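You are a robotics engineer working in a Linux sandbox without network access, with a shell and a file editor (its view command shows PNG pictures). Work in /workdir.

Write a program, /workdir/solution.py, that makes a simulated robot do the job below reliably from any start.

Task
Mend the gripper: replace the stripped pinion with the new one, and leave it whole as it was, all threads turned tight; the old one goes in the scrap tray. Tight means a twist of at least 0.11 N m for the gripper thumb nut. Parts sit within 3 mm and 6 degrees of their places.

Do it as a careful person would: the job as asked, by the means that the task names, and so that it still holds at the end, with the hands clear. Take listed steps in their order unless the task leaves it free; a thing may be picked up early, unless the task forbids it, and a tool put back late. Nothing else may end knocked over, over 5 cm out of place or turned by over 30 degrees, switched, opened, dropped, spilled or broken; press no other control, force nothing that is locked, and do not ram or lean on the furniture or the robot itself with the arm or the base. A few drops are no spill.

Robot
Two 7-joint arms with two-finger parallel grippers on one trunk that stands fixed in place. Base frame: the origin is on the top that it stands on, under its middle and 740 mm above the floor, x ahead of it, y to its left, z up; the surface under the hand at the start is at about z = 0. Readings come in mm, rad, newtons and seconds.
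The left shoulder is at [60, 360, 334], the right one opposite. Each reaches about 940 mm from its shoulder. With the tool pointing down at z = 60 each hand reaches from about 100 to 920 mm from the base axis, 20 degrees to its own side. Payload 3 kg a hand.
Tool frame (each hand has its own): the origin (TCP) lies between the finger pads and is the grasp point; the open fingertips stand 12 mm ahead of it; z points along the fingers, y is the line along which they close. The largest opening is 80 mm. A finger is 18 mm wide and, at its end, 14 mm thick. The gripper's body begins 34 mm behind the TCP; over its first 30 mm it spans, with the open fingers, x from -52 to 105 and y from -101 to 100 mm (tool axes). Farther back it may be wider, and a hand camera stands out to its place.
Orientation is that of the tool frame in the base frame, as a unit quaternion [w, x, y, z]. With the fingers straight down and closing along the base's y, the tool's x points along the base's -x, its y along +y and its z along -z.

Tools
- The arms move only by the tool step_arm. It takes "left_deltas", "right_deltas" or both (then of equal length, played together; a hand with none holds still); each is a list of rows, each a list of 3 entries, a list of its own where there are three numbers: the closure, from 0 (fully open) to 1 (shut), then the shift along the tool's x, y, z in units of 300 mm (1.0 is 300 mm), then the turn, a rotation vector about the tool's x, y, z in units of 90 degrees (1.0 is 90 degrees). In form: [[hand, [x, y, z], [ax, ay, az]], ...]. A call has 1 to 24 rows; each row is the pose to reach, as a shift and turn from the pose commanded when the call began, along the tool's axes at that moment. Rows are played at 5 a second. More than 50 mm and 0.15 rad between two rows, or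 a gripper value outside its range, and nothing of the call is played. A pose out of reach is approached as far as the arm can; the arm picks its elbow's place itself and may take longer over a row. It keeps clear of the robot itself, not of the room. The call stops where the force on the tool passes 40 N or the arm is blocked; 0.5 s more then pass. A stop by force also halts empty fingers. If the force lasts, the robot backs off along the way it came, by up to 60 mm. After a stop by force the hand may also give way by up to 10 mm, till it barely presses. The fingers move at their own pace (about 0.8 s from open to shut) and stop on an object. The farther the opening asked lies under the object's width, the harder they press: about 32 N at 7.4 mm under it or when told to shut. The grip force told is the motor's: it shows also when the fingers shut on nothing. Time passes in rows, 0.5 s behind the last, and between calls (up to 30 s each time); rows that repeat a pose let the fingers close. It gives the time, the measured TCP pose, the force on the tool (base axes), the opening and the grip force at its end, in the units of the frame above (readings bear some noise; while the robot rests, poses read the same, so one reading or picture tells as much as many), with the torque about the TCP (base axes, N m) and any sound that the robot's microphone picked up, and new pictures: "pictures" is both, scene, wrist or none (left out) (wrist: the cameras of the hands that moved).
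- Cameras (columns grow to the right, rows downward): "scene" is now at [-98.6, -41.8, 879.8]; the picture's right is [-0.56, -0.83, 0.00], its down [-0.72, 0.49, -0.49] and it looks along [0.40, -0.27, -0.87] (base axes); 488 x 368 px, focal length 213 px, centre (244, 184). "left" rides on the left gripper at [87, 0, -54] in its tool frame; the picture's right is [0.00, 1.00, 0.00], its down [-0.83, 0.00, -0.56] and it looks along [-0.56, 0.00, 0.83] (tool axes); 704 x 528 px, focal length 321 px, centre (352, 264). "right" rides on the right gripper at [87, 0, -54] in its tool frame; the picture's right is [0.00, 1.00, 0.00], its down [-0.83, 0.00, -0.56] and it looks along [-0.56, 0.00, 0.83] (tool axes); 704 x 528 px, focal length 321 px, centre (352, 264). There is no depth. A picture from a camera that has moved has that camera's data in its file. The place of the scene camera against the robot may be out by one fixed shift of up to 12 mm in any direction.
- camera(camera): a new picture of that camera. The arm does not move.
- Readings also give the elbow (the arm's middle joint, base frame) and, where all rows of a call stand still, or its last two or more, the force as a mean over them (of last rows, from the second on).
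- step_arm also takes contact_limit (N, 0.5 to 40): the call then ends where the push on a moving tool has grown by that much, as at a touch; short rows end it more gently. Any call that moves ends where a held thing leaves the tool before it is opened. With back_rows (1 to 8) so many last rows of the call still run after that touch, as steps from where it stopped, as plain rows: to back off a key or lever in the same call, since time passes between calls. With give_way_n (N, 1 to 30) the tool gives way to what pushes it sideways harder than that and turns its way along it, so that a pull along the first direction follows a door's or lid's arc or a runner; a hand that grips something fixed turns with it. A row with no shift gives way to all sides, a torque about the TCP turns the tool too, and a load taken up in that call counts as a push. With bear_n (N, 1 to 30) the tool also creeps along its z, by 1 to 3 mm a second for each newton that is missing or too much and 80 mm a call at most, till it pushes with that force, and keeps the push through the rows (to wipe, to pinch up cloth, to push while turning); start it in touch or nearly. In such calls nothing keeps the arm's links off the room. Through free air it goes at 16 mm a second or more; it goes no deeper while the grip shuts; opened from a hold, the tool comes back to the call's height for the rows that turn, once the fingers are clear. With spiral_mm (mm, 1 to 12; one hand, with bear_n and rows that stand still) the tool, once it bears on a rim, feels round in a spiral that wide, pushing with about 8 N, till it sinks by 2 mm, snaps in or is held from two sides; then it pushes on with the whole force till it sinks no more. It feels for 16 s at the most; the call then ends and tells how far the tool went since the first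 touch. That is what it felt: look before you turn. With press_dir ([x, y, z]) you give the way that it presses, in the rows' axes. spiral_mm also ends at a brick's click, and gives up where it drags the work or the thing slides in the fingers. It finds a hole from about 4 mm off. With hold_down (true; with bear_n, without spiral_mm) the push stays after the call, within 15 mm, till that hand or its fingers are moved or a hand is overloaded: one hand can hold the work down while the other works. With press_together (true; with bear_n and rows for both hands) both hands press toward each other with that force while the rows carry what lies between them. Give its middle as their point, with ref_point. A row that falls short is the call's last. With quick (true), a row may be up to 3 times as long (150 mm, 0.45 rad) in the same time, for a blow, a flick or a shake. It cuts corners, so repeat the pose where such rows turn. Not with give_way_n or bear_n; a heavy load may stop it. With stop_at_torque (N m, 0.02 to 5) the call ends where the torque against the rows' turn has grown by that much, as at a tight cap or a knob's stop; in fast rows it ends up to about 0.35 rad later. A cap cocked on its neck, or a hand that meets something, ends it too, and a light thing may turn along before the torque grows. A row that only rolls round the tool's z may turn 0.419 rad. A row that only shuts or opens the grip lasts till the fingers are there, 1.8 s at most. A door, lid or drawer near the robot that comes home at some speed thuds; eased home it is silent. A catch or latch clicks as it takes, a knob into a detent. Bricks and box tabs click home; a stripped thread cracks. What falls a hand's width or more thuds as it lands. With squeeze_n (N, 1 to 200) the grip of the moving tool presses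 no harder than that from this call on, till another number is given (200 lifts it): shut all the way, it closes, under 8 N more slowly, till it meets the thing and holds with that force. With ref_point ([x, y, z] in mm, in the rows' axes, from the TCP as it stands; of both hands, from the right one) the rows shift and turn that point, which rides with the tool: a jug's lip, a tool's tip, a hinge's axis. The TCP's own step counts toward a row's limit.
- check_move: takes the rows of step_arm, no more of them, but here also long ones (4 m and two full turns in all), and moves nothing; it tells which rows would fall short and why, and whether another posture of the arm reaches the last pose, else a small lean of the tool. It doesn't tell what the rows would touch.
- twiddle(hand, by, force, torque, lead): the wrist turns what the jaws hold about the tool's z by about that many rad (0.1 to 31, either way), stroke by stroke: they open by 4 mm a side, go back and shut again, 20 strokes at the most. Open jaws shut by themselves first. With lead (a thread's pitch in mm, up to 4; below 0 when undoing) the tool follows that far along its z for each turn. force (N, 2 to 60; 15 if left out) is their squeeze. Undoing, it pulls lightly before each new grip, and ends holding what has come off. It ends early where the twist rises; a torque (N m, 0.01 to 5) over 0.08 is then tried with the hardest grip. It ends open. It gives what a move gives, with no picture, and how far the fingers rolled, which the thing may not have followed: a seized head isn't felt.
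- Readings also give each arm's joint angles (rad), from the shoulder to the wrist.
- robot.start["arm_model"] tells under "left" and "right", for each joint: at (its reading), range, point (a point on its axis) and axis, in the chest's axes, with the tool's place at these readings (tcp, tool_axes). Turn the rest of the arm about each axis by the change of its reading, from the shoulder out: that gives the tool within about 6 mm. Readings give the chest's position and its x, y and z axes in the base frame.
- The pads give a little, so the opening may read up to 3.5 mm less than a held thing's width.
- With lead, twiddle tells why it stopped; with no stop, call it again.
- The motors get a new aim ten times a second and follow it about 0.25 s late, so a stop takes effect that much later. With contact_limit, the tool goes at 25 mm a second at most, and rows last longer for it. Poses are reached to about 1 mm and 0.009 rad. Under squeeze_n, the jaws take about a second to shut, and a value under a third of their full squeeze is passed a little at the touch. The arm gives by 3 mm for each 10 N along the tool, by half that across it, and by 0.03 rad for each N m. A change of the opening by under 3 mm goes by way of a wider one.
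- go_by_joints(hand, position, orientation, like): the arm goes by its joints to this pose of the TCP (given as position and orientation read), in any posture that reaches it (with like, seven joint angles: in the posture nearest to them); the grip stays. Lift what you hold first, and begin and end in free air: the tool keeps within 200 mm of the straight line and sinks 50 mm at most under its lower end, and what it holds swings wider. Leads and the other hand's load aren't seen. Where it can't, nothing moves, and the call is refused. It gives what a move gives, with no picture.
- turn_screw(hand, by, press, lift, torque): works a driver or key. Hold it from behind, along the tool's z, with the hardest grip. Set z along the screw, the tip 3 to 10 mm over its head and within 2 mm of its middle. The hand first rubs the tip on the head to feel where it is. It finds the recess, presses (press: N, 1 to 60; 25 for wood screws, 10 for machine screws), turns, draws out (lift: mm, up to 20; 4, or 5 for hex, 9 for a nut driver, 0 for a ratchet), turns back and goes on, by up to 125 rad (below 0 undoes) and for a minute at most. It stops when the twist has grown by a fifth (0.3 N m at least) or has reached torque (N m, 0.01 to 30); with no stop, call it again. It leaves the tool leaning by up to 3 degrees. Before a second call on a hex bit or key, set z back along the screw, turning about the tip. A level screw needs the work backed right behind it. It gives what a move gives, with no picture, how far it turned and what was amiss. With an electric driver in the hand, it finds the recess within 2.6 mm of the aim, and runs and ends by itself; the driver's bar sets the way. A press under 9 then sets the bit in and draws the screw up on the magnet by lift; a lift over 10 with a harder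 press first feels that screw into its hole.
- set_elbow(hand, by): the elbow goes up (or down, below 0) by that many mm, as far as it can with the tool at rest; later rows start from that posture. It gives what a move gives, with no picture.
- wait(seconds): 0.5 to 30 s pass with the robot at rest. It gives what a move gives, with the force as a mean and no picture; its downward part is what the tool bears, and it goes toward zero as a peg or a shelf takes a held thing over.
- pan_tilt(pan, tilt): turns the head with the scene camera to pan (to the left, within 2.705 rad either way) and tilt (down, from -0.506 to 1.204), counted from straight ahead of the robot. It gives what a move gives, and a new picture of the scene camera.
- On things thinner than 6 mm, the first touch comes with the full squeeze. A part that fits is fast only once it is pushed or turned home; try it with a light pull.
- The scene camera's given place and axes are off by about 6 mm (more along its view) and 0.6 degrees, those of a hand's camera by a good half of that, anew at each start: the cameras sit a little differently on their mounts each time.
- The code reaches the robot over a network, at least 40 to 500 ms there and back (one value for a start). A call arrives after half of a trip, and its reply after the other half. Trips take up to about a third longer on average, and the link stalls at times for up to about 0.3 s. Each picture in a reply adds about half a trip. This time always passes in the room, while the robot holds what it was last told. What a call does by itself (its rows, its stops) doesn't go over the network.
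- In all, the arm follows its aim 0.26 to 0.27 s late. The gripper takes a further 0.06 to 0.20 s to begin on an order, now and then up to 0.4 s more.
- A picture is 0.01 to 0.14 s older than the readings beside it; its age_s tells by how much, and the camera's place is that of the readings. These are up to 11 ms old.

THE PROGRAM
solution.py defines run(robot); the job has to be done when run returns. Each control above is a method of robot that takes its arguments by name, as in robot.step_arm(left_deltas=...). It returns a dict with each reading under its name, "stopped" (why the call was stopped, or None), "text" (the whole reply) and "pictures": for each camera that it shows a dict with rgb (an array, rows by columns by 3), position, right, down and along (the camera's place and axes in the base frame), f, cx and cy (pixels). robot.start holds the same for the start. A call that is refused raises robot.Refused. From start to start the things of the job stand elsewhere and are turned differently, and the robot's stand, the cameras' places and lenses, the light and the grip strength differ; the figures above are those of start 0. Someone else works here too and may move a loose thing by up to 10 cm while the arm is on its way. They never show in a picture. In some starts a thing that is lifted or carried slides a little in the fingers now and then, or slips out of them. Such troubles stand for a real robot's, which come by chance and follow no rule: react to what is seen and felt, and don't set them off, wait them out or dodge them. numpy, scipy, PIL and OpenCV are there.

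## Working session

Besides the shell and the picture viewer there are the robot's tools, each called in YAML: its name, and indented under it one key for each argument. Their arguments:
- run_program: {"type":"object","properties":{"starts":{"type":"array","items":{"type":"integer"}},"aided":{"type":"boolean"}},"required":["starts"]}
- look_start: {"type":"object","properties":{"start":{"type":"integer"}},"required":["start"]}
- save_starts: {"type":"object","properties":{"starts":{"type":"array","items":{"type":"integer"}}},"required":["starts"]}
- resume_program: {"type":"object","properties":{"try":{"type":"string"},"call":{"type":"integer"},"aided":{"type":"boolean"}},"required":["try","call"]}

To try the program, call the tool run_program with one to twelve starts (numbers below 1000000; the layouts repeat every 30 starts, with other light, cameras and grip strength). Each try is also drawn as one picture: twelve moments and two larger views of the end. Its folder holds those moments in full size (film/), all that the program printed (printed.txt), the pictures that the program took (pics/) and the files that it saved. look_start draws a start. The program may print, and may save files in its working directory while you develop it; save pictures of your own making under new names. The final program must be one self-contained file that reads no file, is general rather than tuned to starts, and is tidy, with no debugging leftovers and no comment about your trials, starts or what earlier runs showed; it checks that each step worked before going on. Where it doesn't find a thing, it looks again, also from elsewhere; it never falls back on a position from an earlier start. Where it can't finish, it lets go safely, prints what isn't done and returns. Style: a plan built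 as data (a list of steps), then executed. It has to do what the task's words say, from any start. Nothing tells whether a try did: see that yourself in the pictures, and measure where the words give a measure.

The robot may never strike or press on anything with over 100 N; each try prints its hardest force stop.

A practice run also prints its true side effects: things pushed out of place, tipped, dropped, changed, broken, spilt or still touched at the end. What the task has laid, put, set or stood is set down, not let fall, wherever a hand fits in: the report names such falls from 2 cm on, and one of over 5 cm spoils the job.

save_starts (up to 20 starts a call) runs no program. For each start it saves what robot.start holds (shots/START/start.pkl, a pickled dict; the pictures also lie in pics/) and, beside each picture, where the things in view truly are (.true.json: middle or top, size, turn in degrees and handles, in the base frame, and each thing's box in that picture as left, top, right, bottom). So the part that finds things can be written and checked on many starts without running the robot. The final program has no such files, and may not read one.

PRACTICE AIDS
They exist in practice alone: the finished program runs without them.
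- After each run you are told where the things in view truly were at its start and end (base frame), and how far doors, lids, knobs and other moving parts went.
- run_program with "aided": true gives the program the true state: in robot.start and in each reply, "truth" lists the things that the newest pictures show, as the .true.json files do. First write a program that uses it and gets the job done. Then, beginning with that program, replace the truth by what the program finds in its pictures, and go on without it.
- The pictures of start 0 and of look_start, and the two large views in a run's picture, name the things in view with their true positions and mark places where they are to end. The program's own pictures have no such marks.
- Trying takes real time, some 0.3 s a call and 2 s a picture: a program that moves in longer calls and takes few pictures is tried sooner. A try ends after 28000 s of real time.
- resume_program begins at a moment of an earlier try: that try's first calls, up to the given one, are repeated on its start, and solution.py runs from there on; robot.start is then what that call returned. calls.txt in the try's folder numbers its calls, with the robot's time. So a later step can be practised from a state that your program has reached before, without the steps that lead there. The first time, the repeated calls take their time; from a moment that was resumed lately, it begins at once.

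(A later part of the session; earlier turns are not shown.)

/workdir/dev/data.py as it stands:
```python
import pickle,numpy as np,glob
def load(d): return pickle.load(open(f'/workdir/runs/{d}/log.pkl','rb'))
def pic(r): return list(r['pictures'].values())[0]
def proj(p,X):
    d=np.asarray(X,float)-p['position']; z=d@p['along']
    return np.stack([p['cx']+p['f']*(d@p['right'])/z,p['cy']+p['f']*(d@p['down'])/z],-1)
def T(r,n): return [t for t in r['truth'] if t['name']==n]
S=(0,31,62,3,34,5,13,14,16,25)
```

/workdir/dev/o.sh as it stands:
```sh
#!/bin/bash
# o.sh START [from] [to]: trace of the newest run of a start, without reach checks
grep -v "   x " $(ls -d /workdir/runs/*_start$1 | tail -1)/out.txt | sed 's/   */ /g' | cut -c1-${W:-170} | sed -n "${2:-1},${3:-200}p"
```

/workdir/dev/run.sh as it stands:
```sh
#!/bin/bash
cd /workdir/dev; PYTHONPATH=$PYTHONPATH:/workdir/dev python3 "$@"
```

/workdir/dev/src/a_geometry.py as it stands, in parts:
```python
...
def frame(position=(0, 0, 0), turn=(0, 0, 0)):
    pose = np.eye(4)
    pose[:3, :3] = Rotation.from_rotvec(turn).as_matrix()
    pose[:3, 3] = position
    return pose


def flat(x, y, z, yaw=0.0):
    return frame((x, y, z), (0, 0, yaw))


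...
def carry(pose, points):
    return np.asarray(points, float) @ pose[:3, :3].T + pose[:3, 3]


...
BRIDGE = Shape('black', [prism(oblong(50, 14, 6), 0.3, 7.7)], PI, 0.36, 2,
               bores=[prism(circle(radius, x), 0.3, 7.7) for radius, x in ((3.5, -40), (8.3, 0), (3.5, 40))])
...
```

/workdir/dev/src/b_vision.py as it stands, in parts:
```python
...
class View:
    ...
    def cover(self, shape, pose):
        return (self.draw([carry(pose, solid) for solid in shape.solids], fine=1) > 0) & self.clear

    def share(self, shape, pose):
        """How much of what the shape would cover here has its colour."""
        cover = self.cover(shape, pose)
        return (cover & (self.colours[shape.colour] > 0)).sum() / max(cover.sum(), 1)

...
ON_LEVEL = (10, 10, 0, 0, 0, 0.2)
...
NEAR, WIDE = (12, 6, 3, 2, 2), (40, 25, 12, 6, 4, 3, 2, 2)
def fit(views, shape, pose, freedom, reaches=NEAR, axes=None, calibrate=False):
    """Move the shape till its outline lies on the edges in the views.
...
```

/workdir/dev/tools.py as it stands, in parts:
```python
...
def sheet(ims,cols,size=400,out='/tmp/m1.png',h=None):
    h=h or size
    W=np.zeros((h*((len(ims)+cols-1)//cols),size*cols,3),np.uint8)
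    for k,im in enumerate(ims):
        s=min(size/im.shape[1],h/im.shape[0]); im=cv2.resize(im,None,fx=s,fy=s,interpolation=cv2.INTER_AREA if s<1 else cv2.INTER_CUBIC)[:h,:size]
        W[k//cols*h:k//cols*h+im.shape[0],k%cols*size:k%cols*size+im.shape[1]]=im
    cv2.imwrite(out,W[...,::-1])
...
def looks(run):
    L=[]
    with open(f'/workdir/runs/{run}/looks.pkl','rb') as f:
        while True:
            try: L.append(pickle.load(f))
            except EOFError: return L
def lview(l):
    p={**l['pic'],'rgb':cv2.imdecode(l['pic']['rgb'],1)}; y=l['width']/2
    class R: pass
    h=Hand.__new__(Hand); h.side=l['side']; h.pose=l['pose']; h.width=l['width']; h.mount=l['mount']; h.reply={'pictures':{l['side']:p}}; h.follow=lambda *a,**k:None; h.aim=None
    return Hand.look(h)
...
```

run_program:
  starts: [1262,1280,1272,1284,1268,1271,1212,1273,1275,1276]
  aided: true

```text
start 1262: the program ran to its end; ended at 796 s after 567 calls; force stops 0; side effects: none; picture: runs/044_start1262/film.png
truly, at the start (base frame, mm): gripper housing middle [309.0, -117.0, 33.0], turned -106.0 degrees; gripper jaw middle [297.0, -128.0, 65.0], turned -106.0 degrees; gripper jaw middle [320.0, -107.0, 65.0], turned 74.0 degrees; pinion middle [324.0, 54.0, 12.0], turned 74.0 degrees; bearing bridge middle [309.0, -117.0, 51.0], turned -106.0 degrees; gripper thumb nut middle [270.0, -106.0, 63.0], turned -106.0 degrees; gripper thumb nut middle [347.0, -128.0, 63.0], turned -106.0 degrees; stripped pinion middle [309.0, -117.0, 48.0], turned -106.0 degrees; grip scrap tray top [146.0, -136.0, 4.0], turned -8.0 degrees; gripper leaflet middle [553.0, -140.0, 133.0], turned -92.0 degrees; pinion board middle [344.0, 151.0, 7.0], turned -100.0 degrees
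truly, at the end (base frame, mm): gripper housing middle [309.0, -119.0, 33.0], turned -104.0 degrees; gripper jaw middle [299.0, -129.0, 65.0], turned -104.0 degrees; gripper jaw middle [320.0, -109.0, 65.0], turned 76.0 degrees; pinion middle [324.0, 54.0, 12.0], turned 74.0 degrees; bearing bridge middle [309.0, -120.0, 51.0], turned 77.0 degrees; gripper thumb nut middle [235.0, 14.0, 8.0], turned 94.0 degrees; gripper thumb nut middle [475.0, 226.0, 8.0], turned 65.0 degrees; stripped pinion middle [309.0, -119.0, 48.0], turned -108.0 degrees; grip scrap tray top [146.0, -136.0, 4.0], turned -8.0 degrees; scrap tray middle [146.0, -136.0, 12.0], turned -8.0 degrees; gripper leaflet middle [553.0, -140.0, 133.0], turned -92.0 degrees; pinion board middle [344.0, 151.0, 7.0], turned -100.0 degrees
The gripper is mended, and the stripped pinion is in the scrap tray.

start 1280: the program ran to its end; ended at 727 s after 561 calls; force stops 0; side effects: none; picture: runs/044_start1280/film.png
truly, at the start (base frame, mm): gripper housing middle [291.0, -113.0, 33.0], turned -102.0 degrees; gripper jaw middle [280.0, -124.0, 65.0], turned -102.0 degrees; gripper jaw middle [301.0, -101.0, 65.0], turned 78.0 degrees; pinion middle [287.0, 6.0, 12.0], turned 34.0 degrees; bearing bridge middle [291.0, -113.0, 51.0], turned -102.0 degrees; gripper thumb nut middle [252.0, -104.0, 63.0], turned -102.0 degrees; gripper thumb nut middle [330.0, -121.0, 63.0], turned -102.0 degrees; stripped pinion middle [291.0, -113.0, 48.0], turned -102.0 degrees; grip scrap tray top [323.0, -388.0, 4.0], turned -103.0 degrees; gripper leaflet middle [580.0, -28.0, 133.0], turned -94.0 degrees; scrap tray middle [323.0, -388.0, 12.0], turned -103.0 degrees; pinion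 board middle [363.0, 126.0, 7.0], turned -121.0 degrees
truly, at the end (base frame, mm): gripper housing middle [291.0, -112.0, 33.0], turned -101.0 degrees; gripper jaw middle [281.0, -124.0, 65.0], turned -102.0 degrees; gripper jaw middle [301.0, -102.0, 65.0], turned 79.0 degrees; pinion middle [287.0, 6.0, 12.0], turned 34.0 degrees; bearing bridge middle [291.0, -112.0, 51.0], turned -102.0 degrees; gripper thumb nut middle [220.0, 60.0, 8.0], turned 36.0 degrees; gripper thumb nut middle [384.0, -256.0, 8.0], turned 163.0 degrees; stripped pinion middle [291.0, -112.0, 48.0], turned -104.0 degrees; grip scrap tray top [323.0, -388.0, 4.0], turned -103.0 degrees; pinion board middle [363.0, 126.0, 7.0], turned -121.0 degrees; gripper leaflet middle [580.0, -28.0, 133.0], turned -94.0 degrees; scrap tray middle [323.0, -388.0, 12.0], turned -103.0 degrees
The gripper is mended, and the stripped pinion is in the scrap tray.

start 1272: the program ran to its end; ended at 1313 s after 732 calls; force stops 0; side effects: pressed on wallx+ with the arm or base; picture: runs/044_start1272/film.png
truly, at the start (base frame, mm): gripper housing middle [305.0, -65.0, 33.0], turned -104.0 degrees; gripper jaw middle [294.0, -76.0, 65.0], turned -104.0 degrees; gripper jaw middle [316.0, -54.0, 65.0], turned 76.0 degrees; pinion middle [105.0, -154.0, 12.0], turned -27.0 degrees; bearing bridge middle [305.0, -65.0, 51.0], turned -104.0 degrees; grip scrap tray top [265.0, -397.0, 4.0], turned -103.0 degrees; gripper leaflet middle [503.0, -140.0, 133.0], turned -92.0 degrees; scrap tray middle [265.0, -397.0, 12.0], turned -103.0 degrees; pinion board middle [302.0, 141.0, 7.0], turned -108.0 degrees
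truly, at the end (base frame, mm): gripper housing middle [107.0, -22.0, 33.0], turned -96.0 degrees; gripper jaw middle [96.0, -45.0, 65.0], turned -96.0 degrees; gripper jaw middle [117.0, 3.0, 65.0], turned 84.0 degrees; pinion middle [105.0, -154.0, 12.0], turned -27.0 degrees; bearing bridge middle [356.0, -99.0, 4.0], turned 174.0 degrees; stripped pinion middle [107.0, -22.0, 48.0], turned -51.0 degrees; grip scrap tray top [265.0, -397.0, 4.0], turned -103.0 degrees; scrap tray middle [265.0, -397.0, 12.0], turned -103.0 degrees
Could not regain bearing bridge 2: the arm finds no way up
Could not regain bearing bridge 2: the bearing bridge cannot be picked up
Could not regain bearing bridge 2: the bearing bridge cannot be picked up
Could not regain bearing bridge 2: the bearing bridge cannot be picked up
Could not regain bearing bridge 2: the bearing bridge cannot be picked up
Could not regain bearing bridge 2: the bearing bridge cannot be picked up
Could not regain bearing bridge 2: the bearing bridge cannot be picked up
Not done: regain bearing bridge 2; fumble bearing bridge 2; put on the bearing bridge; set the gripper straight, where the hand has room; put the gripper back in its place

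start 1284: the program ran to its end; ended at 710 s after 565 calls; force stops 0; side effects: none; picture: runs/044_start1284/film.png
truly, at the start (base frame, mm): gripper housing middle [285.0, 3.0, 33.0], turned -56.0 degrees; gripper jaw middle [286.0, -13.0, 65.0], turned -56.0 degrees; gripper jaw middle [284.0, 19.0, 65.0], turned 124.0 degrees; pinion middle [414.0, 9.0, 12.0], turned -74.0 degrees; bearing bridge middle [285.0, 3.0, 51.0], turned -56.0 degrees; grip scrap tray top [403.0, -235.0, 4.0], turned -89.0 degrees; gripper leaflet middle [597.0, 56.0, 133.0], turned -96.0 degrees; scrap tray middle [403.0, -235.0, 12.0], turned -89.0 degrees; pinion board middle [365.0, 311.0, 7.0], turned -82.0 degrees
truly, at the end (base frame, mm): gripper housing middle [285.0, 4.0, 33.0], turned -55.0 degrees; gripper jaw middle [286.0, -11.0, 65.0], turned -56.0 degrees; gripper jaw middle [283.0, 20.0, 65.0], turned 125.0 degrees; pinion middle [414.0, 9.0, 12.0], turned -74.0 degrees; bearing bridge middle [285.0, 4.0, 51.0], turned 124.0 degrees; gripper thumb nut middle [356.0, 165.0, 8.0], turned 86.0 degrees; gripper thumb nut middle [415.0, 105.0, 8.0], turned -138.0 degrees; stripped pinion middle [285.0, 4.0, 48.0], turned -55.0 degrees; grip scrap tray top [403.0, -235.0, 4.0], turned -89.0 degrees; scrap tray middle [403.0, -235.0, 12.0], turned -89.0 degrees; gripper leaflet middle [597.0, 56.0, 133.0], turned -96.0 degrees; pinion board middle [365.0, 311.0, 7.0], turned -82.0 degrees
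The gripper is mended, and the stripped pinion is in the scrap tray.

start 1268: the program ran to its end; ended at 761 s after 602 calls; force stops 0; side effects: none; picture: runs/044_start1268/film.png
truly, at the start (base frame, mm): gripper housing middle [333.0, -118.0, 33.0], turned -81.0 degrees; gripper jaw middle [327.0, -133.0, 65.0], turned -81.0 degrees; gripper jaw middle [338.0, -104.0, 65.0], turned 99.0 degrees; pinion middle [278.0, 67.0, 20.0], turned 168.0 degrees; bearing bridge middle [333.0, -118.0, 51.0], turned -81.0 degrees; gripper leaflet middle [540.0, -232.0, 133.0], turned -91.0 degrees; scrap tray middle [255.0, -387.0, 12.0], turned -68.0 degrees; pinion board middle [313.0, 97.0, 7.0], turned -100.0 degrees
truly, at the end (base frame, mm): gripper housing middle [332.0, -118.0, 33.0], turned -81.0 degrees; gripper jaw middle [326.0, -132.0, 65.0], turned -82.0 degrees; gripper jaw middle [337.0, -105.0, 65.0], turned 98.0 degrees; pinion middle [278.0, 67.0, 20.0], turned 168.0 degrees; bearing bridge middle [332.0, -118.0, 51.0], turned -81.0 degrees; gripper thumb nut middle [205.0, 1.0, 8.0], turned 90.0 degrees; gripper thumb nut middle [414.0, 62.0, 8.0], turned 121.0 degrees; stripped pinion middle [332.0, -118.0, 48.0], turned -85.0 degrees; grip scrap tray top [255.0, -387.0, 4.0], turned -68.0 degrees; gripper leaflet middle [540.0, -232.0, 133.0], turned -91.0 degrees; pinion board middle [313.0, 97.0, 7.0], turned -100.0 degrees; scrap tray middle [255.0, -387.0, 12.0], turned -68.0 degrees
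Could not fumble bearing bridge 1: the bearing bridge slipped out of the fingers
The gripper is mended, and the stripped pinion is in the scrap tray.

start 1271: the program ran to its end; ended at 805 s after 589 calls; force stops 0; side effects: none; picture: runs/044_start1271/film.png
truly, at the start (base frame, mm): gripper housing middle [322.0, -161.0, 33.0], turned -144.0 degrees; gripper jaw middle [307.0, -162.0, 65.0], turned -144.0 degrees; gripper jaw middle [338.0, -159.0, 65.0], turned 36.0 degrees; bearing bridge middle [322.0, -161.0, 51.0], turned -144.0 degrees; grip scrap tray top [323.0, -404.0, 4.0], turned -61.0 degrees; scrap tray middle [323.0, -404.0, 12.0], turned -61.0 degrees; gripper leaflet middle [550.0, -230.0, 133.0], turned -90.0 degrees
truly, at the end (base frame, mm): gripper housing middle [323.0, -161.0, 33.0], turned -143.0 degrees; gripper jaw middle [309.0, -163.0, 65.0], turned -143.0 degrees; gripper jaw middle [339.0, -159.0, 65.0], turned 37.0 degrees; bearing bridge middle [323.0, -161.0, 51.0], turned -142.0 degrees; gripper thumb nut middle [342.0, -16.0, 8.0], turned 44.0 degrees; stripped pinion middle [323.0, -161.0, 48.0], turned -145.0 degrees; grip scrap tray top [323.0, -404.0, 4.0], turned -61.0 degrees; gripper leaflet middle [550.0, -230.0, 133.0], turned -90.0 degrees; scrap tray middle [323.0, -404.0, 12.0], turned -61.0 degrees; pinion board middle [306.0, 85.0, 7.0], turned -74.0 degrees
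The gripper is mended, and the stripped pinion is in the scrap tray.

start 1212: the program ran to its end; ended at 909 s after 631 calls; force stops 0; side effects: none; picture: runs/044_start1212/film.png
truly, at the start (base frame, mm): gripper housing middle [305.0, -65.0, 33.0], turned -104.0 degrees; gripper jaw middle [294.0, -76.0, 65.0], turned -104.0 degrees; gripper jaw middle [316.0, -54.0, 65.0], turned 76.0 degrees; pinion middle [105.0, -154.0, 12.0], turned -27.0 degrees; bearing bridge middle [305.0, -65.0, 51.0], turned -104.0 degrees; gripper thumb nut middle [344.0, -75.0, 63.0], turned -104.0 degrees; grip scrap tray top [265.0, -397.0, 4.0], turned -103.0 degrees; gripper leaflet middle [503.0, -140.0, 133.0], turned -92.0 degrees; scrap tray middle [265.0, -397.0, 12.0], turned -103.0 degrees; pinion board middle [302.0, 141.0, 7.0], turned -108.0 degrees
truly, at the end (base frame, mm): gripper housing middle [303.0, -65.0, 33.0], turned -104.0 degrees; gripper jaw middle [290.0, -86.0, 65.0], turned -104.0 degrees; gripper jaw middle [317.0, -43.0, 65.0], turned 76.0 degrees; pinion middle [105.0, -154.0, 12.0], turned -27.0 degrees; bearing bridge middle [304.0, -65.0, 51.0], turned 76.0 degrees; stripped pinion middle [303.0, -65.0, 48.0], turned -62.0 degrees; grip scrap tray top [265.0, -397.0, 4.0], turned -103.0 degrees; gripper leaflet middle [503.0, -140.0, 133.0], turned -92.0 degrees; pinion board middle [302.0, 141.0, 7.0], turned -108.0 degrees; scrap tray middle [265.0, -397.0, 12.0], turned -103.0 degrees
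Could not fumble bearing bridge 0: the bearing bridge slipped out of the fingers
Could not fumble bearing bridge 1: the bearing bridge slipped out of the fingers
The gripper is mended, and the stripped pinion is in the scrap tray.

start 1273: the program ran to its end; ended at 2408 s after 1576 calls; force stops 0; side effects: none; picture: runs/044_start1273/film.png
truly, at the start (base frame, mm): gripper housing middle [123.0, 126.0, 33.0], turned -146.0 degrees; gripper jaw middle [107.0, 125.0, 65.0], turned -146.0 degrees; gripper jaw middle [139.0, 127.0, 65.0], turned 34.0 degrees; pinion middle [414.0, 248.0, 12.0], turned 130.0 degrees; bearing bridge middle [123.0, 126.0, 51.0], turned -146.0 degrees; gripper thumb nut middle [101.0, 159.0, 63.0], turned -146.0 degrees; gripper thumb nut middle [145.0, 93.0, 63.0], turned -146.0 degrees; grip scrap tray top [362.0, 102.0, 4.0], turned -78.0 degrees; gripper leaflet middle [591.0, 205.0, 133.0], turned -95.0 degrees; scrap tray middle [362.0, 102.0, 12.0], turned -78.0 degrees; pinion board middle [362.0, 426.0, 7.0], turned -59.0 degrees
truly, at the end (base frame, mm): gripper housing middle [139.0, 92.0, 33.0], turned -137.0 degrees; gripper jaw middle [125.0, 90.0, 65.0], turned -137.0 degrees; gripper jaw middle [154.0, 96.0, 65.0], turned 42.0 degrees; pinion middle [414.0, 248.0, 12.0], turned 130.0 degrees; bearing bridge middle [139.0, 93.0, 59.0], turned -137.0 degrees; gripper thumb nut middle [250.0, -1.0, 8.0], turned 58.0 degrees; gripper thumb nut middle [191.0, -46.0, 8.0], turned 59.0 degrees; stripped pinion middle [140.0, 93.0, 48.0], turned -141.0 degrees; grip scrap tray top [362.0, 102.0, 4.0], turned -78.0 degrees
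Could not regain bearing bridge 1: a pose was out of reach
Could not regain bearing bridge 1: the bearing bridge is not to be found
Could not regain bearing bridge 1: the bearing bridge is not to be found
Could not regain bearing bridge 1: the bearing bridge is not to be found
Could not regain bearing bridge 1: a pose was out of reach
Could not regain bearing bridge 1: the bearing bridge slipped out of the fingers
Could not regain bearing bridge 1: the bearing bridge is not to be found
Not done: regain bearing bridge 1; fumble bearing bridge 1; regain bearing bridge 2; fumble bearing bridge 2; put on the bearing bridge; set the gripper straight, where the hand has room; put the gripper back in its place

start 1275: the program ran to its end; ended at 715 s after 540 calls; force stops 0; side effects: none; picture: runs/044_start1275/film.png
truly, at the start (base frame, mm): gripper housing middle [309.0, -292.0, 33.0], turned -127.0 degrees; gripper jaw middle [295.0, -298.0, 65.0], turned -127.0 degrees; gripper jaw middle [324.0, -286.0, 65.0], turned 53.0 degrees; pinion middle [417.0, -92.0, 12.0], turned -154.0 degrees; bearing bridge middle [309.0, -292.0, 51.0], turned -127.0 degrees; gripper thumb nut middle [277.0, -268.0, 63.0], turned -127.0 degrees; gripper thumb nut middle [341.0, -316.0, 63.0], turned -127.0 degrees; stripped pinion middle [309.0, -292.0, 48.0], turned -127.0 degrees; grip scrap tray top [400.0, -499.0, 4.0], turned -110.0 degrees; gripper leaflet middle [573.0, -166.0, 133.0], turned -93.0 degrees; scrap tray middle [400.0, -499.0, 12.0], turned -110.0 degrees; pinion board middle [353.0, 36.0, 7.0], turned -89.0 degrees
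truly, at the end (base frame, mm): gripper housing middle [311.0, -293.0, 33.0], turned -127.0 degrees; gripper jaw middle [297.0, -299.0, 65.0], turned -127.0 degrees; gripper jaw middle [325.0, -287.0, 65.0], turned 53.0 degrees; pinion middle [417.0, -92.0, 12.0], turned -154.0 degrees; bearing bridge middle [310.0, -293.0, 51.0], turned 53.0 degrees; gripper thumb nut middle [325.0, -135.0, 8.0], turned -52.0 degrees; gripper thumb nut middle [264.0, -90.0, 8.0], turned 78.0 degrees; stripped pinion middle [311.0, -293.0, 48.0], turned -127.0 degrees; grip scrap tray top [400.0, -499.0, 4.0], turned -110.0 degrees; scrap tray middle [400.0, -499.0, 12.0], turned -110.0 degrees; gripper leaflet middle [573.0, -166.0, 133.0], turned -93.0 degrees; pinion board middle [353.0, 36.0, 7.0], turned -89.0 degrees
The gripper is mended, and the stripped pinion is in the scrap tray.

start 1276: the program ran to its end; ended at 794 s after 533 calls; force stops 0; side effects: none; picture: runs/044_start1276/film.png
truly, at the start (base frame, mm): gripper housing middle [350.0, 34.0, 33.0], turned -74.0 degrees; gripper jaw middle [346.0, 19.0, 65.0], turned -74.0 degrees; gripper jaw middle [354.0, 49.0, 65.0], turned 106.0 degrees; bearing bridge middle [350.0, 34.0, 51.0], turned -74.0 degrees; grip scrap tray top [292.0, -209.0, 4.0], turned -83.0 degrees; gripper leaflet middle [612.0, -17.0, 133.0], turned -88.0 degrees; pinion board middle [348.0, 290.0, 7.0], turned -90.0 degrees; scrap tray middle [292.0, -209.0, 12.0], turned -83.0 degrees
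truly, at the end (base frame, mm): gripper housing middle [351.0, 34.0, 33.0], turned -73.0 degrees; gripper jaw middle [350.0, 9.0, 65.0], turned -73.0 degrees; gripper jaw middle [351.0, 61.0, 65.0], turned 106.0 degrees; pinion middle [404.0, 271.0, 17.0], turned 130.0 degrees; bearing bridge middle [351.0, 34.0, 51.0], turned 107.0 degrees; gripper thumb nut middle [235.0, -60.0, 8.0], turned 51.0 degrees; gripper thumb nut middle [207.0, 47.0, 8.0], turned 96.0 degrees; stripped pinion middle [351.0, 34.0, 48.0], turned -28.0 degrees; grip scrap tray top [292.0, -209.0, 4.0], turned -83.0 degrees; gripper leaflet middle [612.0, -17.0, 133.0], turned -88.0 degrees; scrap tray middle [292.0, -209.0, 12.0], turned -83.0 degrees; pinion board middle [348.0, 290.0, 7.0], turned -90.0 degrees
The gripper is mended, and the stripped pinion is in the scrap tray.
```

```bash
cd /workdir/dev; ./o.sh 1272 1 400 | awk '/FUMBLE/{n++} n>=2' | grep -v "track" | cut -c1-165 | head -70
```

```text
 676.2 c461 FUMBLE bearing bridge lane [ -3. -57.2 85. ]
 678.0 c462 recover 
 681.0 c465 retreat 
 688.0 c468 joints [-2.443, 0.949, 2.279, 2.403, -0.663, 1.494, 0.607] [-1.868, 0.269, 1.824, 2.079, -0.047, 1.588, 0.49] stopped (left hand): the arm was blocked (h
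 688.0 c468 STEP regain bearing bridge 2 [-1.868, 0.269, 1.824]
 688.0 c468 find bearing bridge
 688.0 c468 examine bearing bridge [367.8 -78.2 0. ] -> False q0.53 #44 (367.8 -78.2 0.0 y-0.0 t0) err[ 86.8 -7.2 -85.2] y7 T0 rel[-5. 3. 89.] 
 688.0 c468 retreat 
 699.8 c469 FAULT regain bearing bridge 2 the arm finds no way up [-2.114, 0.524, 2.101, 2.255, -0.18, 1.616, 0.641]
 699.8 c469 recover 
 701.8 c470 retreat 
 703.9 c473 joints [-2.499, 0.916, 2.311, 2.423, -0.632, 1.463, 0.585] [-0.447, -0.56, 0.0, 2.466, -0.005, 1.236, 0.005] 
 703.9 c473 STEP regain bearing bridge 2 [-0.447, -0.56, 0.0]
 703.9 c473 find bearing bridge
 725.8 c482 examine bearing bridge [367.8 -78.2 0. ] -> True q0.58 #47 (355.7 -99.0 0.0 y84.1 t0) err[-0.3 0. -0.1] y0 T0 rel[-25. -75. 4.] 
 725.8 c482 fetch bearing bridge
 725.8 c482 pick_up bearing bridge
 725.8 c482 retreat 
 738.7 c485 joints [-0.916, -0.618, 0.396, 2.471, 0.237, 1.258, -0.211] [-0.464, -0.557, 0.014, 2.464, 0.005, 1.234, -0.003] 
 738.7 c485 retreat 
 748.1 c488 joints [-0.464, -0.557, 0.014, 2.464, 0.005, 1.234, -0.003] [-0.466, -0.559, 0.014, 2.466, 0.005, 1.234, -0.005] 
 765.3 c492 calibrate 
 786.9 c508 -> None right q0.76 #53 [-1.1 -1.8 -1.1] [-0.1 -0.1 -0. ] err[ 0.7 -0.9 -0. ] y0 T0
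 786.9 c508 pick_up bearing bridge
 786.9 c508 retreat 
 798.3 c511 joints [-0.536, -0.579, 0.08, 2.478, 0.051, 1.237, -0.04] [0.045, -0.618, -0.415, 2.461, -0.25, 1.264, 0.229] 
 816.0 c515 slide_housing (207.4 -46.2 0.0 y84.1 t0)
 846.2 c536 FAULT regain bearing bridge 2 the bearing bridge cannot be picked up [0.394, 0.243, 0.684, 2.545, -0.363, 0.431, 1.292]
 846.2 c536 recover 
 849.2 c539 retreat 
 855.1 c542 joints [-0.382, -0.564, -0.058, 2.468, -0.028, 1.237, 0.03] [-0.461, -0.56, 0.007, 2.466, 0.009, 1.236, -0.007] 
 855.1 c542 STEP regain bearing bridge 2 [-0.461, -0.56, 0.007]
 855.1 c542 find bearing bridge
 873.3 c551 examine bearing bridge [355.7 -99. 0. ] -> True q0.71 #57 (355.7 -98.8 0.0 y84.1 t0) err[-0.3 0.2 -0.1] y0 T0 rel[ -37. -154. 4.] 
 873.3 c551 fetch bearing bridge
 873.3 c551 pick_up bearing bridge
 873.3 c551 retreat 
 886.8 c555 joints [-0.979, -0.621, 0.438, 2.452, 0.265, 1.272, -0.241] [-0.447, -0.56, -0.003, 2.468, 0.0, 1.232, 0.002] 
 886.8 c555 retreat 
 896.6 c558 joints [-0.449, -0.56, -0.002, 2.468, 0.0, 1.232, 0.0] [-0.449, -0.56, -0.002, 2.468, 0.0, 1.232, 0.0] 
 913.2 c562 pick_up bearing bridge
 913.2 c562 retreat 
 920.8 c565 joints [0.065, -0.623, -0.431, 2.457, -0.26, 1.274, 0.234] [0.065, -0.62, -0.431, 2.456, -0.258, 1.272, 0.234] 
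 938.2 c569 slide_housing (129.8 -25.9 0.0 y84.0 t0)
 964.5 c589 ! {'contact_limit': 15} row 8 (left hand): the force on the tool changed by [227.1, -46.7, 53.2] yaw -0.10 F [0.4, 0.4, 4.8] w 23.6
 967.3 c591 FAULT regain bearing bridge 2 the bearing bridge cannot be picked up [0.368, 0.218, 0.744, 2.59, -0.374, 0.412, 1.344]
 967.3 c591 recover 
 970.4 c594 retreat 
 976.4 c597 joints [-0.377, -0.553, -0.058, 2.454, -0.031, 1.239, 0.031] [-0.452, -0.559, 0.002, 2.466, 0.002, 1.234, -0.005] 
 976.4 c597 STEP regain bearing bridge 2 [-0.452, -0.559, 0.002]
 976.4 c597 find bearing bridge
 994.7 c606 examine bearing bridge [355.7 -98.8 0. ] -> True q0.73 #61 (355.8 -99.1 0.0 y84.1 t0) err[-0.2 -0.1 -0.2] y0 T0 rel[ -39. -178. 4.] 
 994.7 c606 fetch bearing bridge
 994.7 c606 pick_up bearing bridge
 994.7 c606 retreat 
1007.5 c610 joints [-0.965, -0.621, 0.433, 2.459, 0.258, 1.269, -0.232] [-0.445, -0.559, -0.005, 2.464, -0.002, 1.239, 0.003] 
1007.5 c610 retreat 
1017.9 c613 joints [-0.445, -0.559, -0.005, 2.464, -0.002, 1.237, 0.002] [-0.445, -0.559, -0.005, 2.464, -0.002, 1.237, 0.002] 
1036.6 c617 pick_up bearing bridge
1036.6 c617 retreat 
1043.9 c620 joints [0.063, -0.623, -0.428, 2.452, -0.258, 1.274, 0.232] [0.042, -0.618, -0.412, 2.461, -0.248, 1.262, 0.222] 
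1060.4 c624 slide_housing (105.8 -21.6 0.0 y84.2 t0)
1093.0 c648 FAULT regain bearing bridge 2 the bearing bridge cannot be picked up [0.382, 0.106, 0.911, 2.728, -0.225, 0.36, 1.401]
1093.0 c648 recover 
1095.9 c651 retreat 
1101.2 c654 joints [-0.372, -0.562, -0.066, 2.466, -0.038, 1.237, 0.033] [-0.464, -0.56, 0.012, 2.466, 0.005, 1.236, -0.009] 
1101.2 c654 STEP regain bearing bridge 2 [-0.464, -0.56, 0.012]
1101.2 c654 find bearing bridge
1118.5 c663 examine bearing bridge [355.8 -99.1 0. ] -> True q0.72 #65 (355.8 -99.0 0.0 y84.1 t0) err[-0.2 -0. -0.1] y0 T0 rel[ -52. -255. 4.] 
1118.5 c663 fetch bearing bridge
```

```bash
cd /workdir/dev; ./o.sh 1273 1 400 | awk '/FUMBLE/{n++} n>=1' | grep -v "track\|joints\|elbow\|retreat" | cut -c1-165 | head -50
```

```text
 520.3 c350 FUMBLE bearing bridge over [-0.9 2.4 81.8]
 521.8 c351 recover 
 530.5 c357 STEP regain bearing bridge 1 [0.047, -0.618, -0.417]
 530.5 c357 find bearing bridge
 563.2 c370 examine bearing bridge [155.9 75.5 0. ] -> True q0.55 #34 (139.4 95.5 67.5 y-47.0 t0) err[1.4 0.5 0.3] y-1 T0 rel[-1. 3. 71.] 
 563.2 c370 fetch bearing bridge
 563.2 c370 pick_up bearing bridge
 574.7 c374 find bearing bridge
 604.9 c389 examine bearing bridge [139.4 95.5 67.5] -> False q0.12 #39 (139.4 95.5 67.5 y-47.0 t0) err[1.4 0.5 0.3] y-1 T0 rel[-1. 3. 71.] 
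 664.9 c438 examine bearing bridge [ 67.2 -12.6 0. ] -> False q0.05 #46 (139.4 95.5 67.5 y-47.0 t0) err[1.4 0.5 0.3] y-1 T0 rel[-1. 3. 71.] 
 679.0 c446 ! {} [24.2, 94.2, 374.1] yaw 2.04 F [-0.5, -0.5, 0.0] w 79.8
 679.0 c446 FAULT regain bearing bridge 1 a pose was out of reach [2.204, -0.356, -0.503, 2.292, -0.188, 1.169, -0.236]
 679.0 c446 recover 
 686.0 c450 STEP regain bearing bridge 1 [0.044, -0.616, -0.412]
 686.0 c450 find bearing bridge
 705.4 c459 examine bearing bridge [139.4 95.5 67.5] -> True q0.55 #49 (138.5 95.5 67.6 y-47.0 t1) err[0.6 0.6 0.5] y-1 T0 rel[-1. 3. 71.] 
 705.4 c459 fetch bearing bridge
 705.4 c459 pick_up bearing bridge
 717.5 c463 find bearing bridge
 747.1 c478 examine bearing bridge [138.5 95.5 67.6] -> False q0.14 #54 (138.5 95.5 67.6 y-47.0 t1) err[0.6 0.6 0.5] y-1 T0 rel[-1. 3. 71.] 
 806.6 c527 examine bearing bridge [ 67.7 -12. 0. ] -> False q0.11 #61 (138.5 95.5 67.6 y-47.0 t1) err[0.6 0.6 0.5] y-1 T0 rel[-1. 3. 71.] 
 883.0 c587 examine bearing bridge [138.7 95.8 67.3] -> False q0.07 #70 (138.5 95.5 67.6 y-47.0 t1) err[0.6 0.6 0.5] y-1 T0 rel[-1. 3. 71.] 
 883.0 c587 examine bearing bridge [185.5 133.7 0. ] -> False q0.07 #70 (138.5 95.5 67.6 y-47.0 t1) err[0.6 0.6 0.5] y-1 T0 rel[-1. 3. 71.] 
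 898.8 c593 FAULT regain bearing bridge 1 the bearing bridge is not to be found [0.077, -0.314, 0.97, 2.131, 0.279, 1.203, -0.22]
 898.8 c593 recover 
 905.4 c597 STEP regain bearing bridge 1 [0.045, -0.616, -0.415]
 905.4 c597 find bearing bridge
 939.6 c612 examine bearing bridge [138.5 95.5 67.6] -> False q0.16 #76 (138.5 95.5 67.6 y-47.0 t1) err[0.6 0.6 0.5] y-1 T0 rel[-1. 3. 71.] 
 996.8 c661 examine bearing bridge [ 67.5 -12. 0. ] -> False q0.07 #83 (138.5 95.5 67.6 y-47.0 t1) err[0.6 0.6 0.5] y-1 T0 rel[-1. 3. 71.] 
1035.3 c706 examine bearing bridge [185.7 134.4 0. ] -> True q0.50 #88 (154.0 95.8 49.8 y-45.1 t79) err[ 18.7 3.4 -20.4] y1 T0 rel[-0. 3. 71.] 
1035.3 c706 fetch bearing bridge
1035.3 c706 pick_up bearing bridge
1046.8 c710 find bearing bridge
1081.4 c745 examine bearing bridge [154. 95.8 49.8] -> False q0.32 #93 (154.0 95.8 49.8 y-45.1 t79) err[ 18.7 3.4 -20.4] y1 T0 rel[-0. 3. 71.] 
1133.6 c770 examine bearing bridge [153.3 94.6 0. ] -> False q0.18 #101 (154.0 95.8 49.8 y-45.1 t79) err[ 18.7 3.4 -20.4] y1 T0 rel[-0. 3. 71.] 
1181.1 c810 examine bearing bridge [185.9 137.4 0. ] -> False q0.27 #106 (154.0 95.8 49.8 y-45.1 t79) err[ 18.7 3.4 -20.4] y1 T0 rel[-0. 3. 71.] 
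1196.4 c816 FAULT regain bearing bridge 1 the bearing bridge is not to be found [0.749, -0.159, 0.346, 2.114, 0.054, 1.178, -0.047]
1196.4 c816 recover 
1203.0 c820 STEP regain bearing bridge 1 [0.045, -0.618, -0.415]
1203.0 c820 find bearing bridge
1243.2 c856 examine bearing bridge [154. 95.8 49.8] -> False q0.14 #112 (154.0 95.8 49.8 y-45.1 t79) err[ 18.7 3.4 -20.4] y1 T0 rel[-0. 3. 71.] 
1296.8 c881 examine bearing bridge [152.8 94.4 0. ] -> False q0.07 #120 (154.0 95.8 49.8 y-45.1 t79) err[ 18.7 3.4 -20.4] y1 T0 rel[-0. 3. 71.] 
1363.9 c922 examine bearing bridge [139.2 109.2 47.3] -> True q0.64 #128 (138.6 95.8 67.3 y-46.9 t1) err[0.6 0.9 0.2] y-1 T0 rel[-0. 3. 71.] 
1363.9 c922 examine bearing bridge [186.1 136. 0. ] -> True q0.64 #128 (138.6 95.8 67.3 y-46.9 t1) err[0.6 0.9 0.2] y-1 T0 rel[-0. 3. 71.] 
1363.9 c922 fetch bearing bridge
1363.9 c922 pick_up bearing bridge
1375.1 c926 find bearing bridge
1405.3 c941 examine bearing bridge [138.6 95.8 67.3] -> False q0.17 #133 (138.6 95.8 67.3 y-46.9 t1) err[0.6 0.9 0.2] y-1 T0 rel[-0. 3. 71.] 
1464.8 c990 examine bearing bridge [ 67.9 -12.3 0. ] -> False q0.11 #140 (138.6 95.8 67.3 y-46.9 t1) err[0.6 0.9 0.2] y-1 T0 rel[-0. 3. 71.] 
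1539.7 c1050 examine bearing bridge [138.8 95.9 67.3] -> False q0.06 #149 (138.6 95.8 67.3 y-46.9 t1) err[0.6 0.9 0.2] y-1 T0 rel[-0. 3. 71.] 
```

```bash
cd /workdir/dev; cat > t64.py <<'E'
from tools import *
L=[l for l in looks('044_start1273') if 31<=l['n']<=39]; ims=[]
pose=flat(139.4,95.5,67.5,np.radians(-47))
for l in L:
    v=lview(l); m=fit([v],BRIDGE,pose,ON_LEVEL,NEAR)
    c=v.cover(BRIDGE,pose)
    print(l['n'],l['pose'][:3,3],round(m.quality,2),round(v.share(BRIDGE,pose),2),np.percentile(v.light[c],[10,50,90]) if c.any() else '')
    ims.append(np.uint8(v.rgb))
sheet(ims[1:],4,400,h=300)
E
./run.sh t64.py; ./o.sh 1273 1 400 | grep "#3[4-9]" | cut -c1-150
cat > t65.py <<'E'
from tools import *
d=pickle.load(open('/workdir/shots/3/start.pkl','rb')); am=d['arm_model']['left']; print({k:(v if k!='joints' else len(v)) for k,v in am.items()} if isinstance(am,dict) else am)
print(am)
E
./run.sh t65.py | cut -c1-1500
```

```text
31 [156.1  74.9 100.9] 0.68 0.94 [-1.19 -0.9  -0.77]
32 [156.3  75.  149.5] 0.16 0.18 [-1.   -0.4  -0.28]
33 [154.6  74.8  99.4] 0.62 0.94 [-1.16 -0.81 -0.75]
34 [156.4  76.3 100.1] 0.31 0.59 [-1.35 -0.65 -0.15]
35 [166.8  66.  133.1] 0.15 0.14 [-1.09 -0.22 -0.01]
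36 [139.7  95.2 100.7] 0.56 0.93 [-1.27 -0.94 -0.85]
37 [139.1  95.5 150.8] 0.2 0.3 [-0.8  -0.45 -0.32]
38 [138.8  95.4  99.9] 0.61 0.94 [-1.18 -0.83 -0.78]
39 [140.   95.8  98.9] 0.25 0.55 [-1.33 -0.8  -0.06]
 563.2 c370 track gripper housing . -> True q0.55 #34 (140.7 93.1 0.0 y42.6 t0) err[ 1.7 1.1 -0. ] y-0 T0 jaws[-13.7, 11.7]
 563.2 c370 examine bearing bridge [155.9 75.5 0. ] -> True q0.55 #34 (139.4 95.5 67.5 y-47.0 t0) err[1.4 0.5 0.3] y-1 T0 rel[-1. 3. 71.] 
 574.7 c374 track bearing bridge . -> False q0.17 #35 (139.4 95.5 67.5 y-47.0 t0) err[1.4 0.5 0.3] y-1 T0 
 604.9 c389 examine bearing bridge [139.4 95.5 67.5] -> False q0.12 #39 (139.4 95.5 67.5 y-47.0 t0) err[1.4 0.5 0.3] y-1 T0 rel[-1. 3. 71.] 
{'at': [0.21537, -0.12252, 0.09983, 2.26422, 0.01449, 0.9992, 0.30683], 'range': [[-2.86234, 2.86234], [-1.72788, 1.72788], [-2.86234, 2.86234], [0.10472, 3.03687], [-2.86234, 2.86234], [-0.57596, 3.12414], [-3.64774, 2.07694]], 'point': [[60.0, 360.0, 0.0], [60.0, 360.0, 0.0], [22.3, 368.3, 313.7], [100.1, 342.8, 323.7], [450.2, 230.7, 185.4], [450.2, 230.7, 185.4], [534.1, 204.1, 78.4]], 'axis': [[0.0, 0.0, -1.0], [0.2138, 0.9769, 0.0], [0.1194, -0.0261, -0.9925], [0.3094, 0.9509, 0.0122], [-0.8018, 0.254, 0.5409], [0.3019, 0.9533, 0.0], [0.0, 0.0, 1.0]], 'slides': [False, False, False, False, False, False, False], 'tcp': [534.1, 204.1, -21.6], 'tool_axes': [[-1.0, 0.0, 0.0], [0.0, 1.0, 0.0], [0.0, 0.0, -1.0]]}
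{'at': [0.21537, -0.12252, 0.09983, 2.26422, 0.01449, 0.9992, 0.30683], 'range': [[-2.86234, 2.86234], [-1.72788, 1.72788], [-2.86234, 2.86234], [0.10472, 3.03687], [-2.86234, 2.86234], [-0.57596, 3.12414], [-3.64774, 2.07694]], 'point': [[60.0, 360.0, 0.0], [60.0, 360.0, 0.0], [22.3, 368.3, 313.7], [100.1, 342.8, 323.7], [450.2, 230.7, 185.4], [450.2, 230.7, 185.4], [534.1, 204.1, 78.4]], 'axis': [[0.0, 0.0, -1.0], [0.2138, 0.9769, 0.0], [0.1194, -0.0261, -0.9925], [0.3094, 0.9509, 0.0122], [-0.8018, 0.254, 0.5409], [0.3019, 0.9533, 0.0], [0.0, 0.0, 1.0]], 'slides': [False, False, False, False, False, False, False], 'tcp': [534.1, 204.1, -21.6], 'tool_axes': [[-1.0, 0.0, 0.0], [0.0, 1.0, 0.0], [0.0, 0.0, -1.0]]}
```

View /tmp/m1.png

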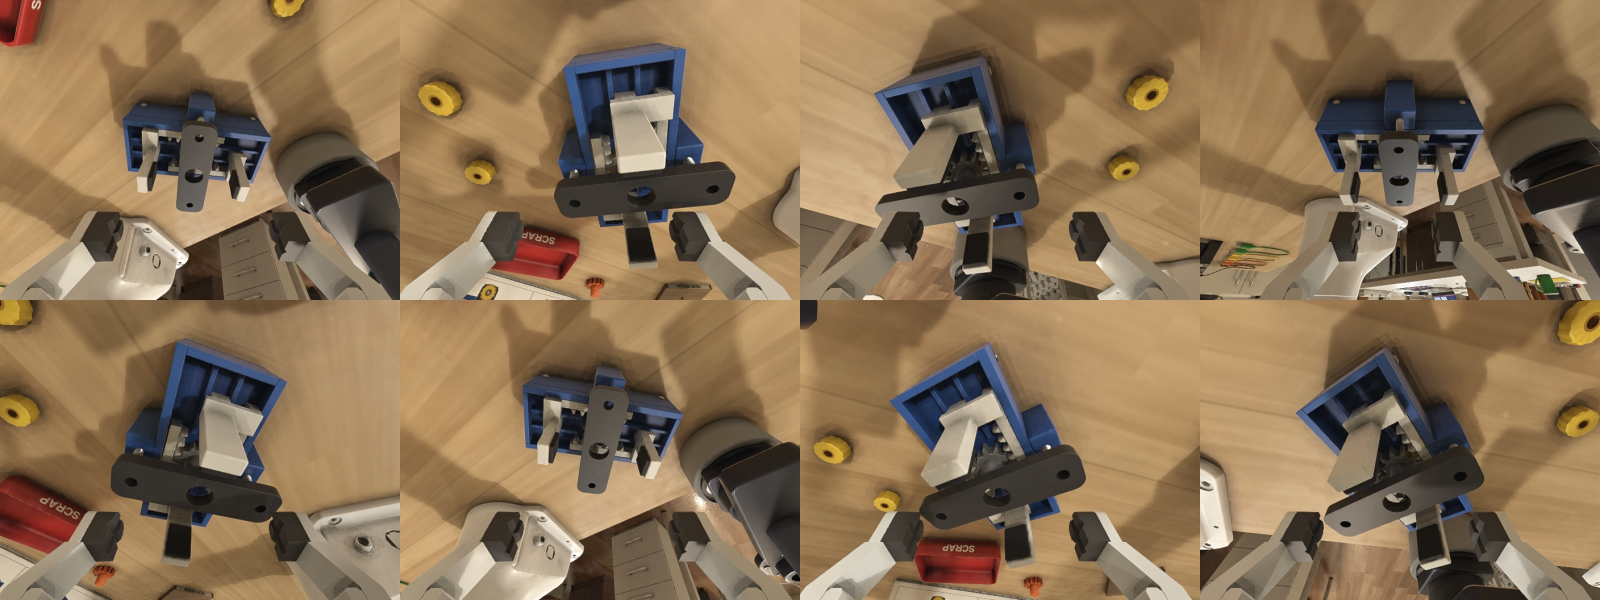

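```bash
cd /workdir/dev; cat > t66.py <<'E'
from tools import *
import re
rows=[]
for d in sorted(glob.glob('/workdir/runs/04[014]_start*'))+sorted(glob.glob('/workdir/runs/033_start*')):
    run=d.split('/')[-1]; seen=0
    L=[l for l in looks(run) if any('bridge' in t['name'] and t['tilt'] in (0,180,1,179) for t in l['truth']) and l['pose'][2,3]<160]
    def tr(l): return [t for t in l['truth'] if 'bridge' in t['name']][0]
    L=[l for l in L if norm(np.array(tr(l)['centre'][:2])-l['pose'][:2,3])<60 and not any('nut' in t['name'] and t['centre'][2]>55 for t in l['truth'])][:40:4]
    for l in L:
        t=tr(l); v=lview(l); pose=frame(t['centre'])@flat(0,0,-4,np.radians(t['yaw']+90))
        c=v.cover(BRIDGE,pose)
        if c.sum()<500: continue
        log=np.log(cv2.GaussianBlur(v.rgb,(0,0),.8)+6); g=v.colours['grey']; qs=[]
        for th in (-.5,-.35,-.2,0,.15):
            v.colours['black']=np.minimum(g,np.clip((th-v.light)/.2,-1,1))*v.clear
            m=fit([v],BRIDGE,pose,ON_LEVEL,NEAR); qs.append(m.quality)
        rows.append((t['centre'][2]>30,l['load'] is not None,np.median(v.light[c]),*qs))
R=np.array(rows,float); np.save('/tmp/r.npy',R)
for name,k in (('bench',(R[:,0]==0)&(R[:,1]==0)),('housing',(R[:,0]==1)&(R[:,1]==0)),('held',R[:,1]==1)):
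    print(name,k.sum(),'light',np.percentile(R[k,2],[0,10,50,90,97,100]))
    for p in (0,5,25,50): print('   q p%d'%p,np.percentile(R[k,3:],p,axis=0))
E
OMP_NUM_THREADS=1 timeout 550 ./run.sh t66.py
cat > t65.py <<'E'
from tools import *
d=pickle.load(open('/workdir/shots/3/start.pkl','rb')); am=d['arm_model']['left']
def fk(q):
    M=np.eye(4); out=[]
    for k in range(7):
        p=np.array(am['point'][k]); out.append(carry(M,p)+(0,0,334)); M=M@frame(p)@frame(turn=np.array(am['axis'][k])*(q[k]-am['at'][k]))@frame(-p)
    return out[3],out[4],carry(M,am['tcp'])+(0,0,334),M[:3,:3]@np.array(am['tool_axes']).T
if __name__=='__main__':
  for q in ([-2.443, 0.949, 2.279, 2.403, -0.663, 1.494, 0.607],[-1.868, 0.269, 1.824, 2.079, -0.047, 1.588, 0.49],[-2.114, 0.524, 2.101, 2.255, -0.18, 1.616, 0.641],[-2.499, 0.916, 2.311, 2.423, -0.632, 1.463, 0.585]): print(*fk(q)[:3],fk(q)[3][:,0],fk(q)[3][:,2])
E
./run.sh t65.py
```

```text
bench 53 light [-1.15 -1.   -0.89 -0.75 -0.31 -0.3 ]
   q p0 [0.18 0.26 0.51 0.51 0.51]
   q p5 [0.32 0.41 0.54 0.57 0.56]
   q p25 [0.62 0.66 0.69 0.7  0.69]
   q p50 [0.8  0.79 0.8  0.79 0.8 ]
housing 100 light [-1.01 -0.97 -0.9  -0.62 -0.38 -0.25]
   q p0 [0.13 0.15 0.2  0.28 0.26]
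   q p5 [0.21 0.25 0.32 0.33 0.31]
   q p25 [0.43 0.44 0.42 0.4  0.37]
   q p50 [0.56 0.51 0.48 0.44 0.42]
held 25 light [-1.09 -0.97 -0.85 -0.39 -0.32 -0.15]
   q p0 [0.13 0.18 0.23 0.29 0.42]
   q p5 [0.17 0.21 0.26 0.36 0.45]
   q p25 [0.23 0.41 0.5  0.54 0.55]
   q p50 [0.59 0.58 0.58 0.6  0.58]
[-72.52 553.03 561.71] [318.43 541.59 597.6 ] [405.56 526.53 390.77] [-0.9  -0.43  0.  ] [ 0. -0. -1.]
[117.54 444.6  644.17] [500.74 435.18 558.51] [490.26 386.48 339.16] [-0.79 -0.39  0.48] [-0.43 -0.2  -0.88]
[ 57.8  501.18 628.51] [441.46 449.45 562.19] [429.88 388.31 346.04] [-0.79 -0.39  0.48] [-0.44 -0.2  -0.88]
[-77.09 538.61 570.6 ] [314.84 535.63 596.08] [402.4  524.41 389.19] [-0.9  -0.44 -0.  ] [ 0.  0. -1.]
```

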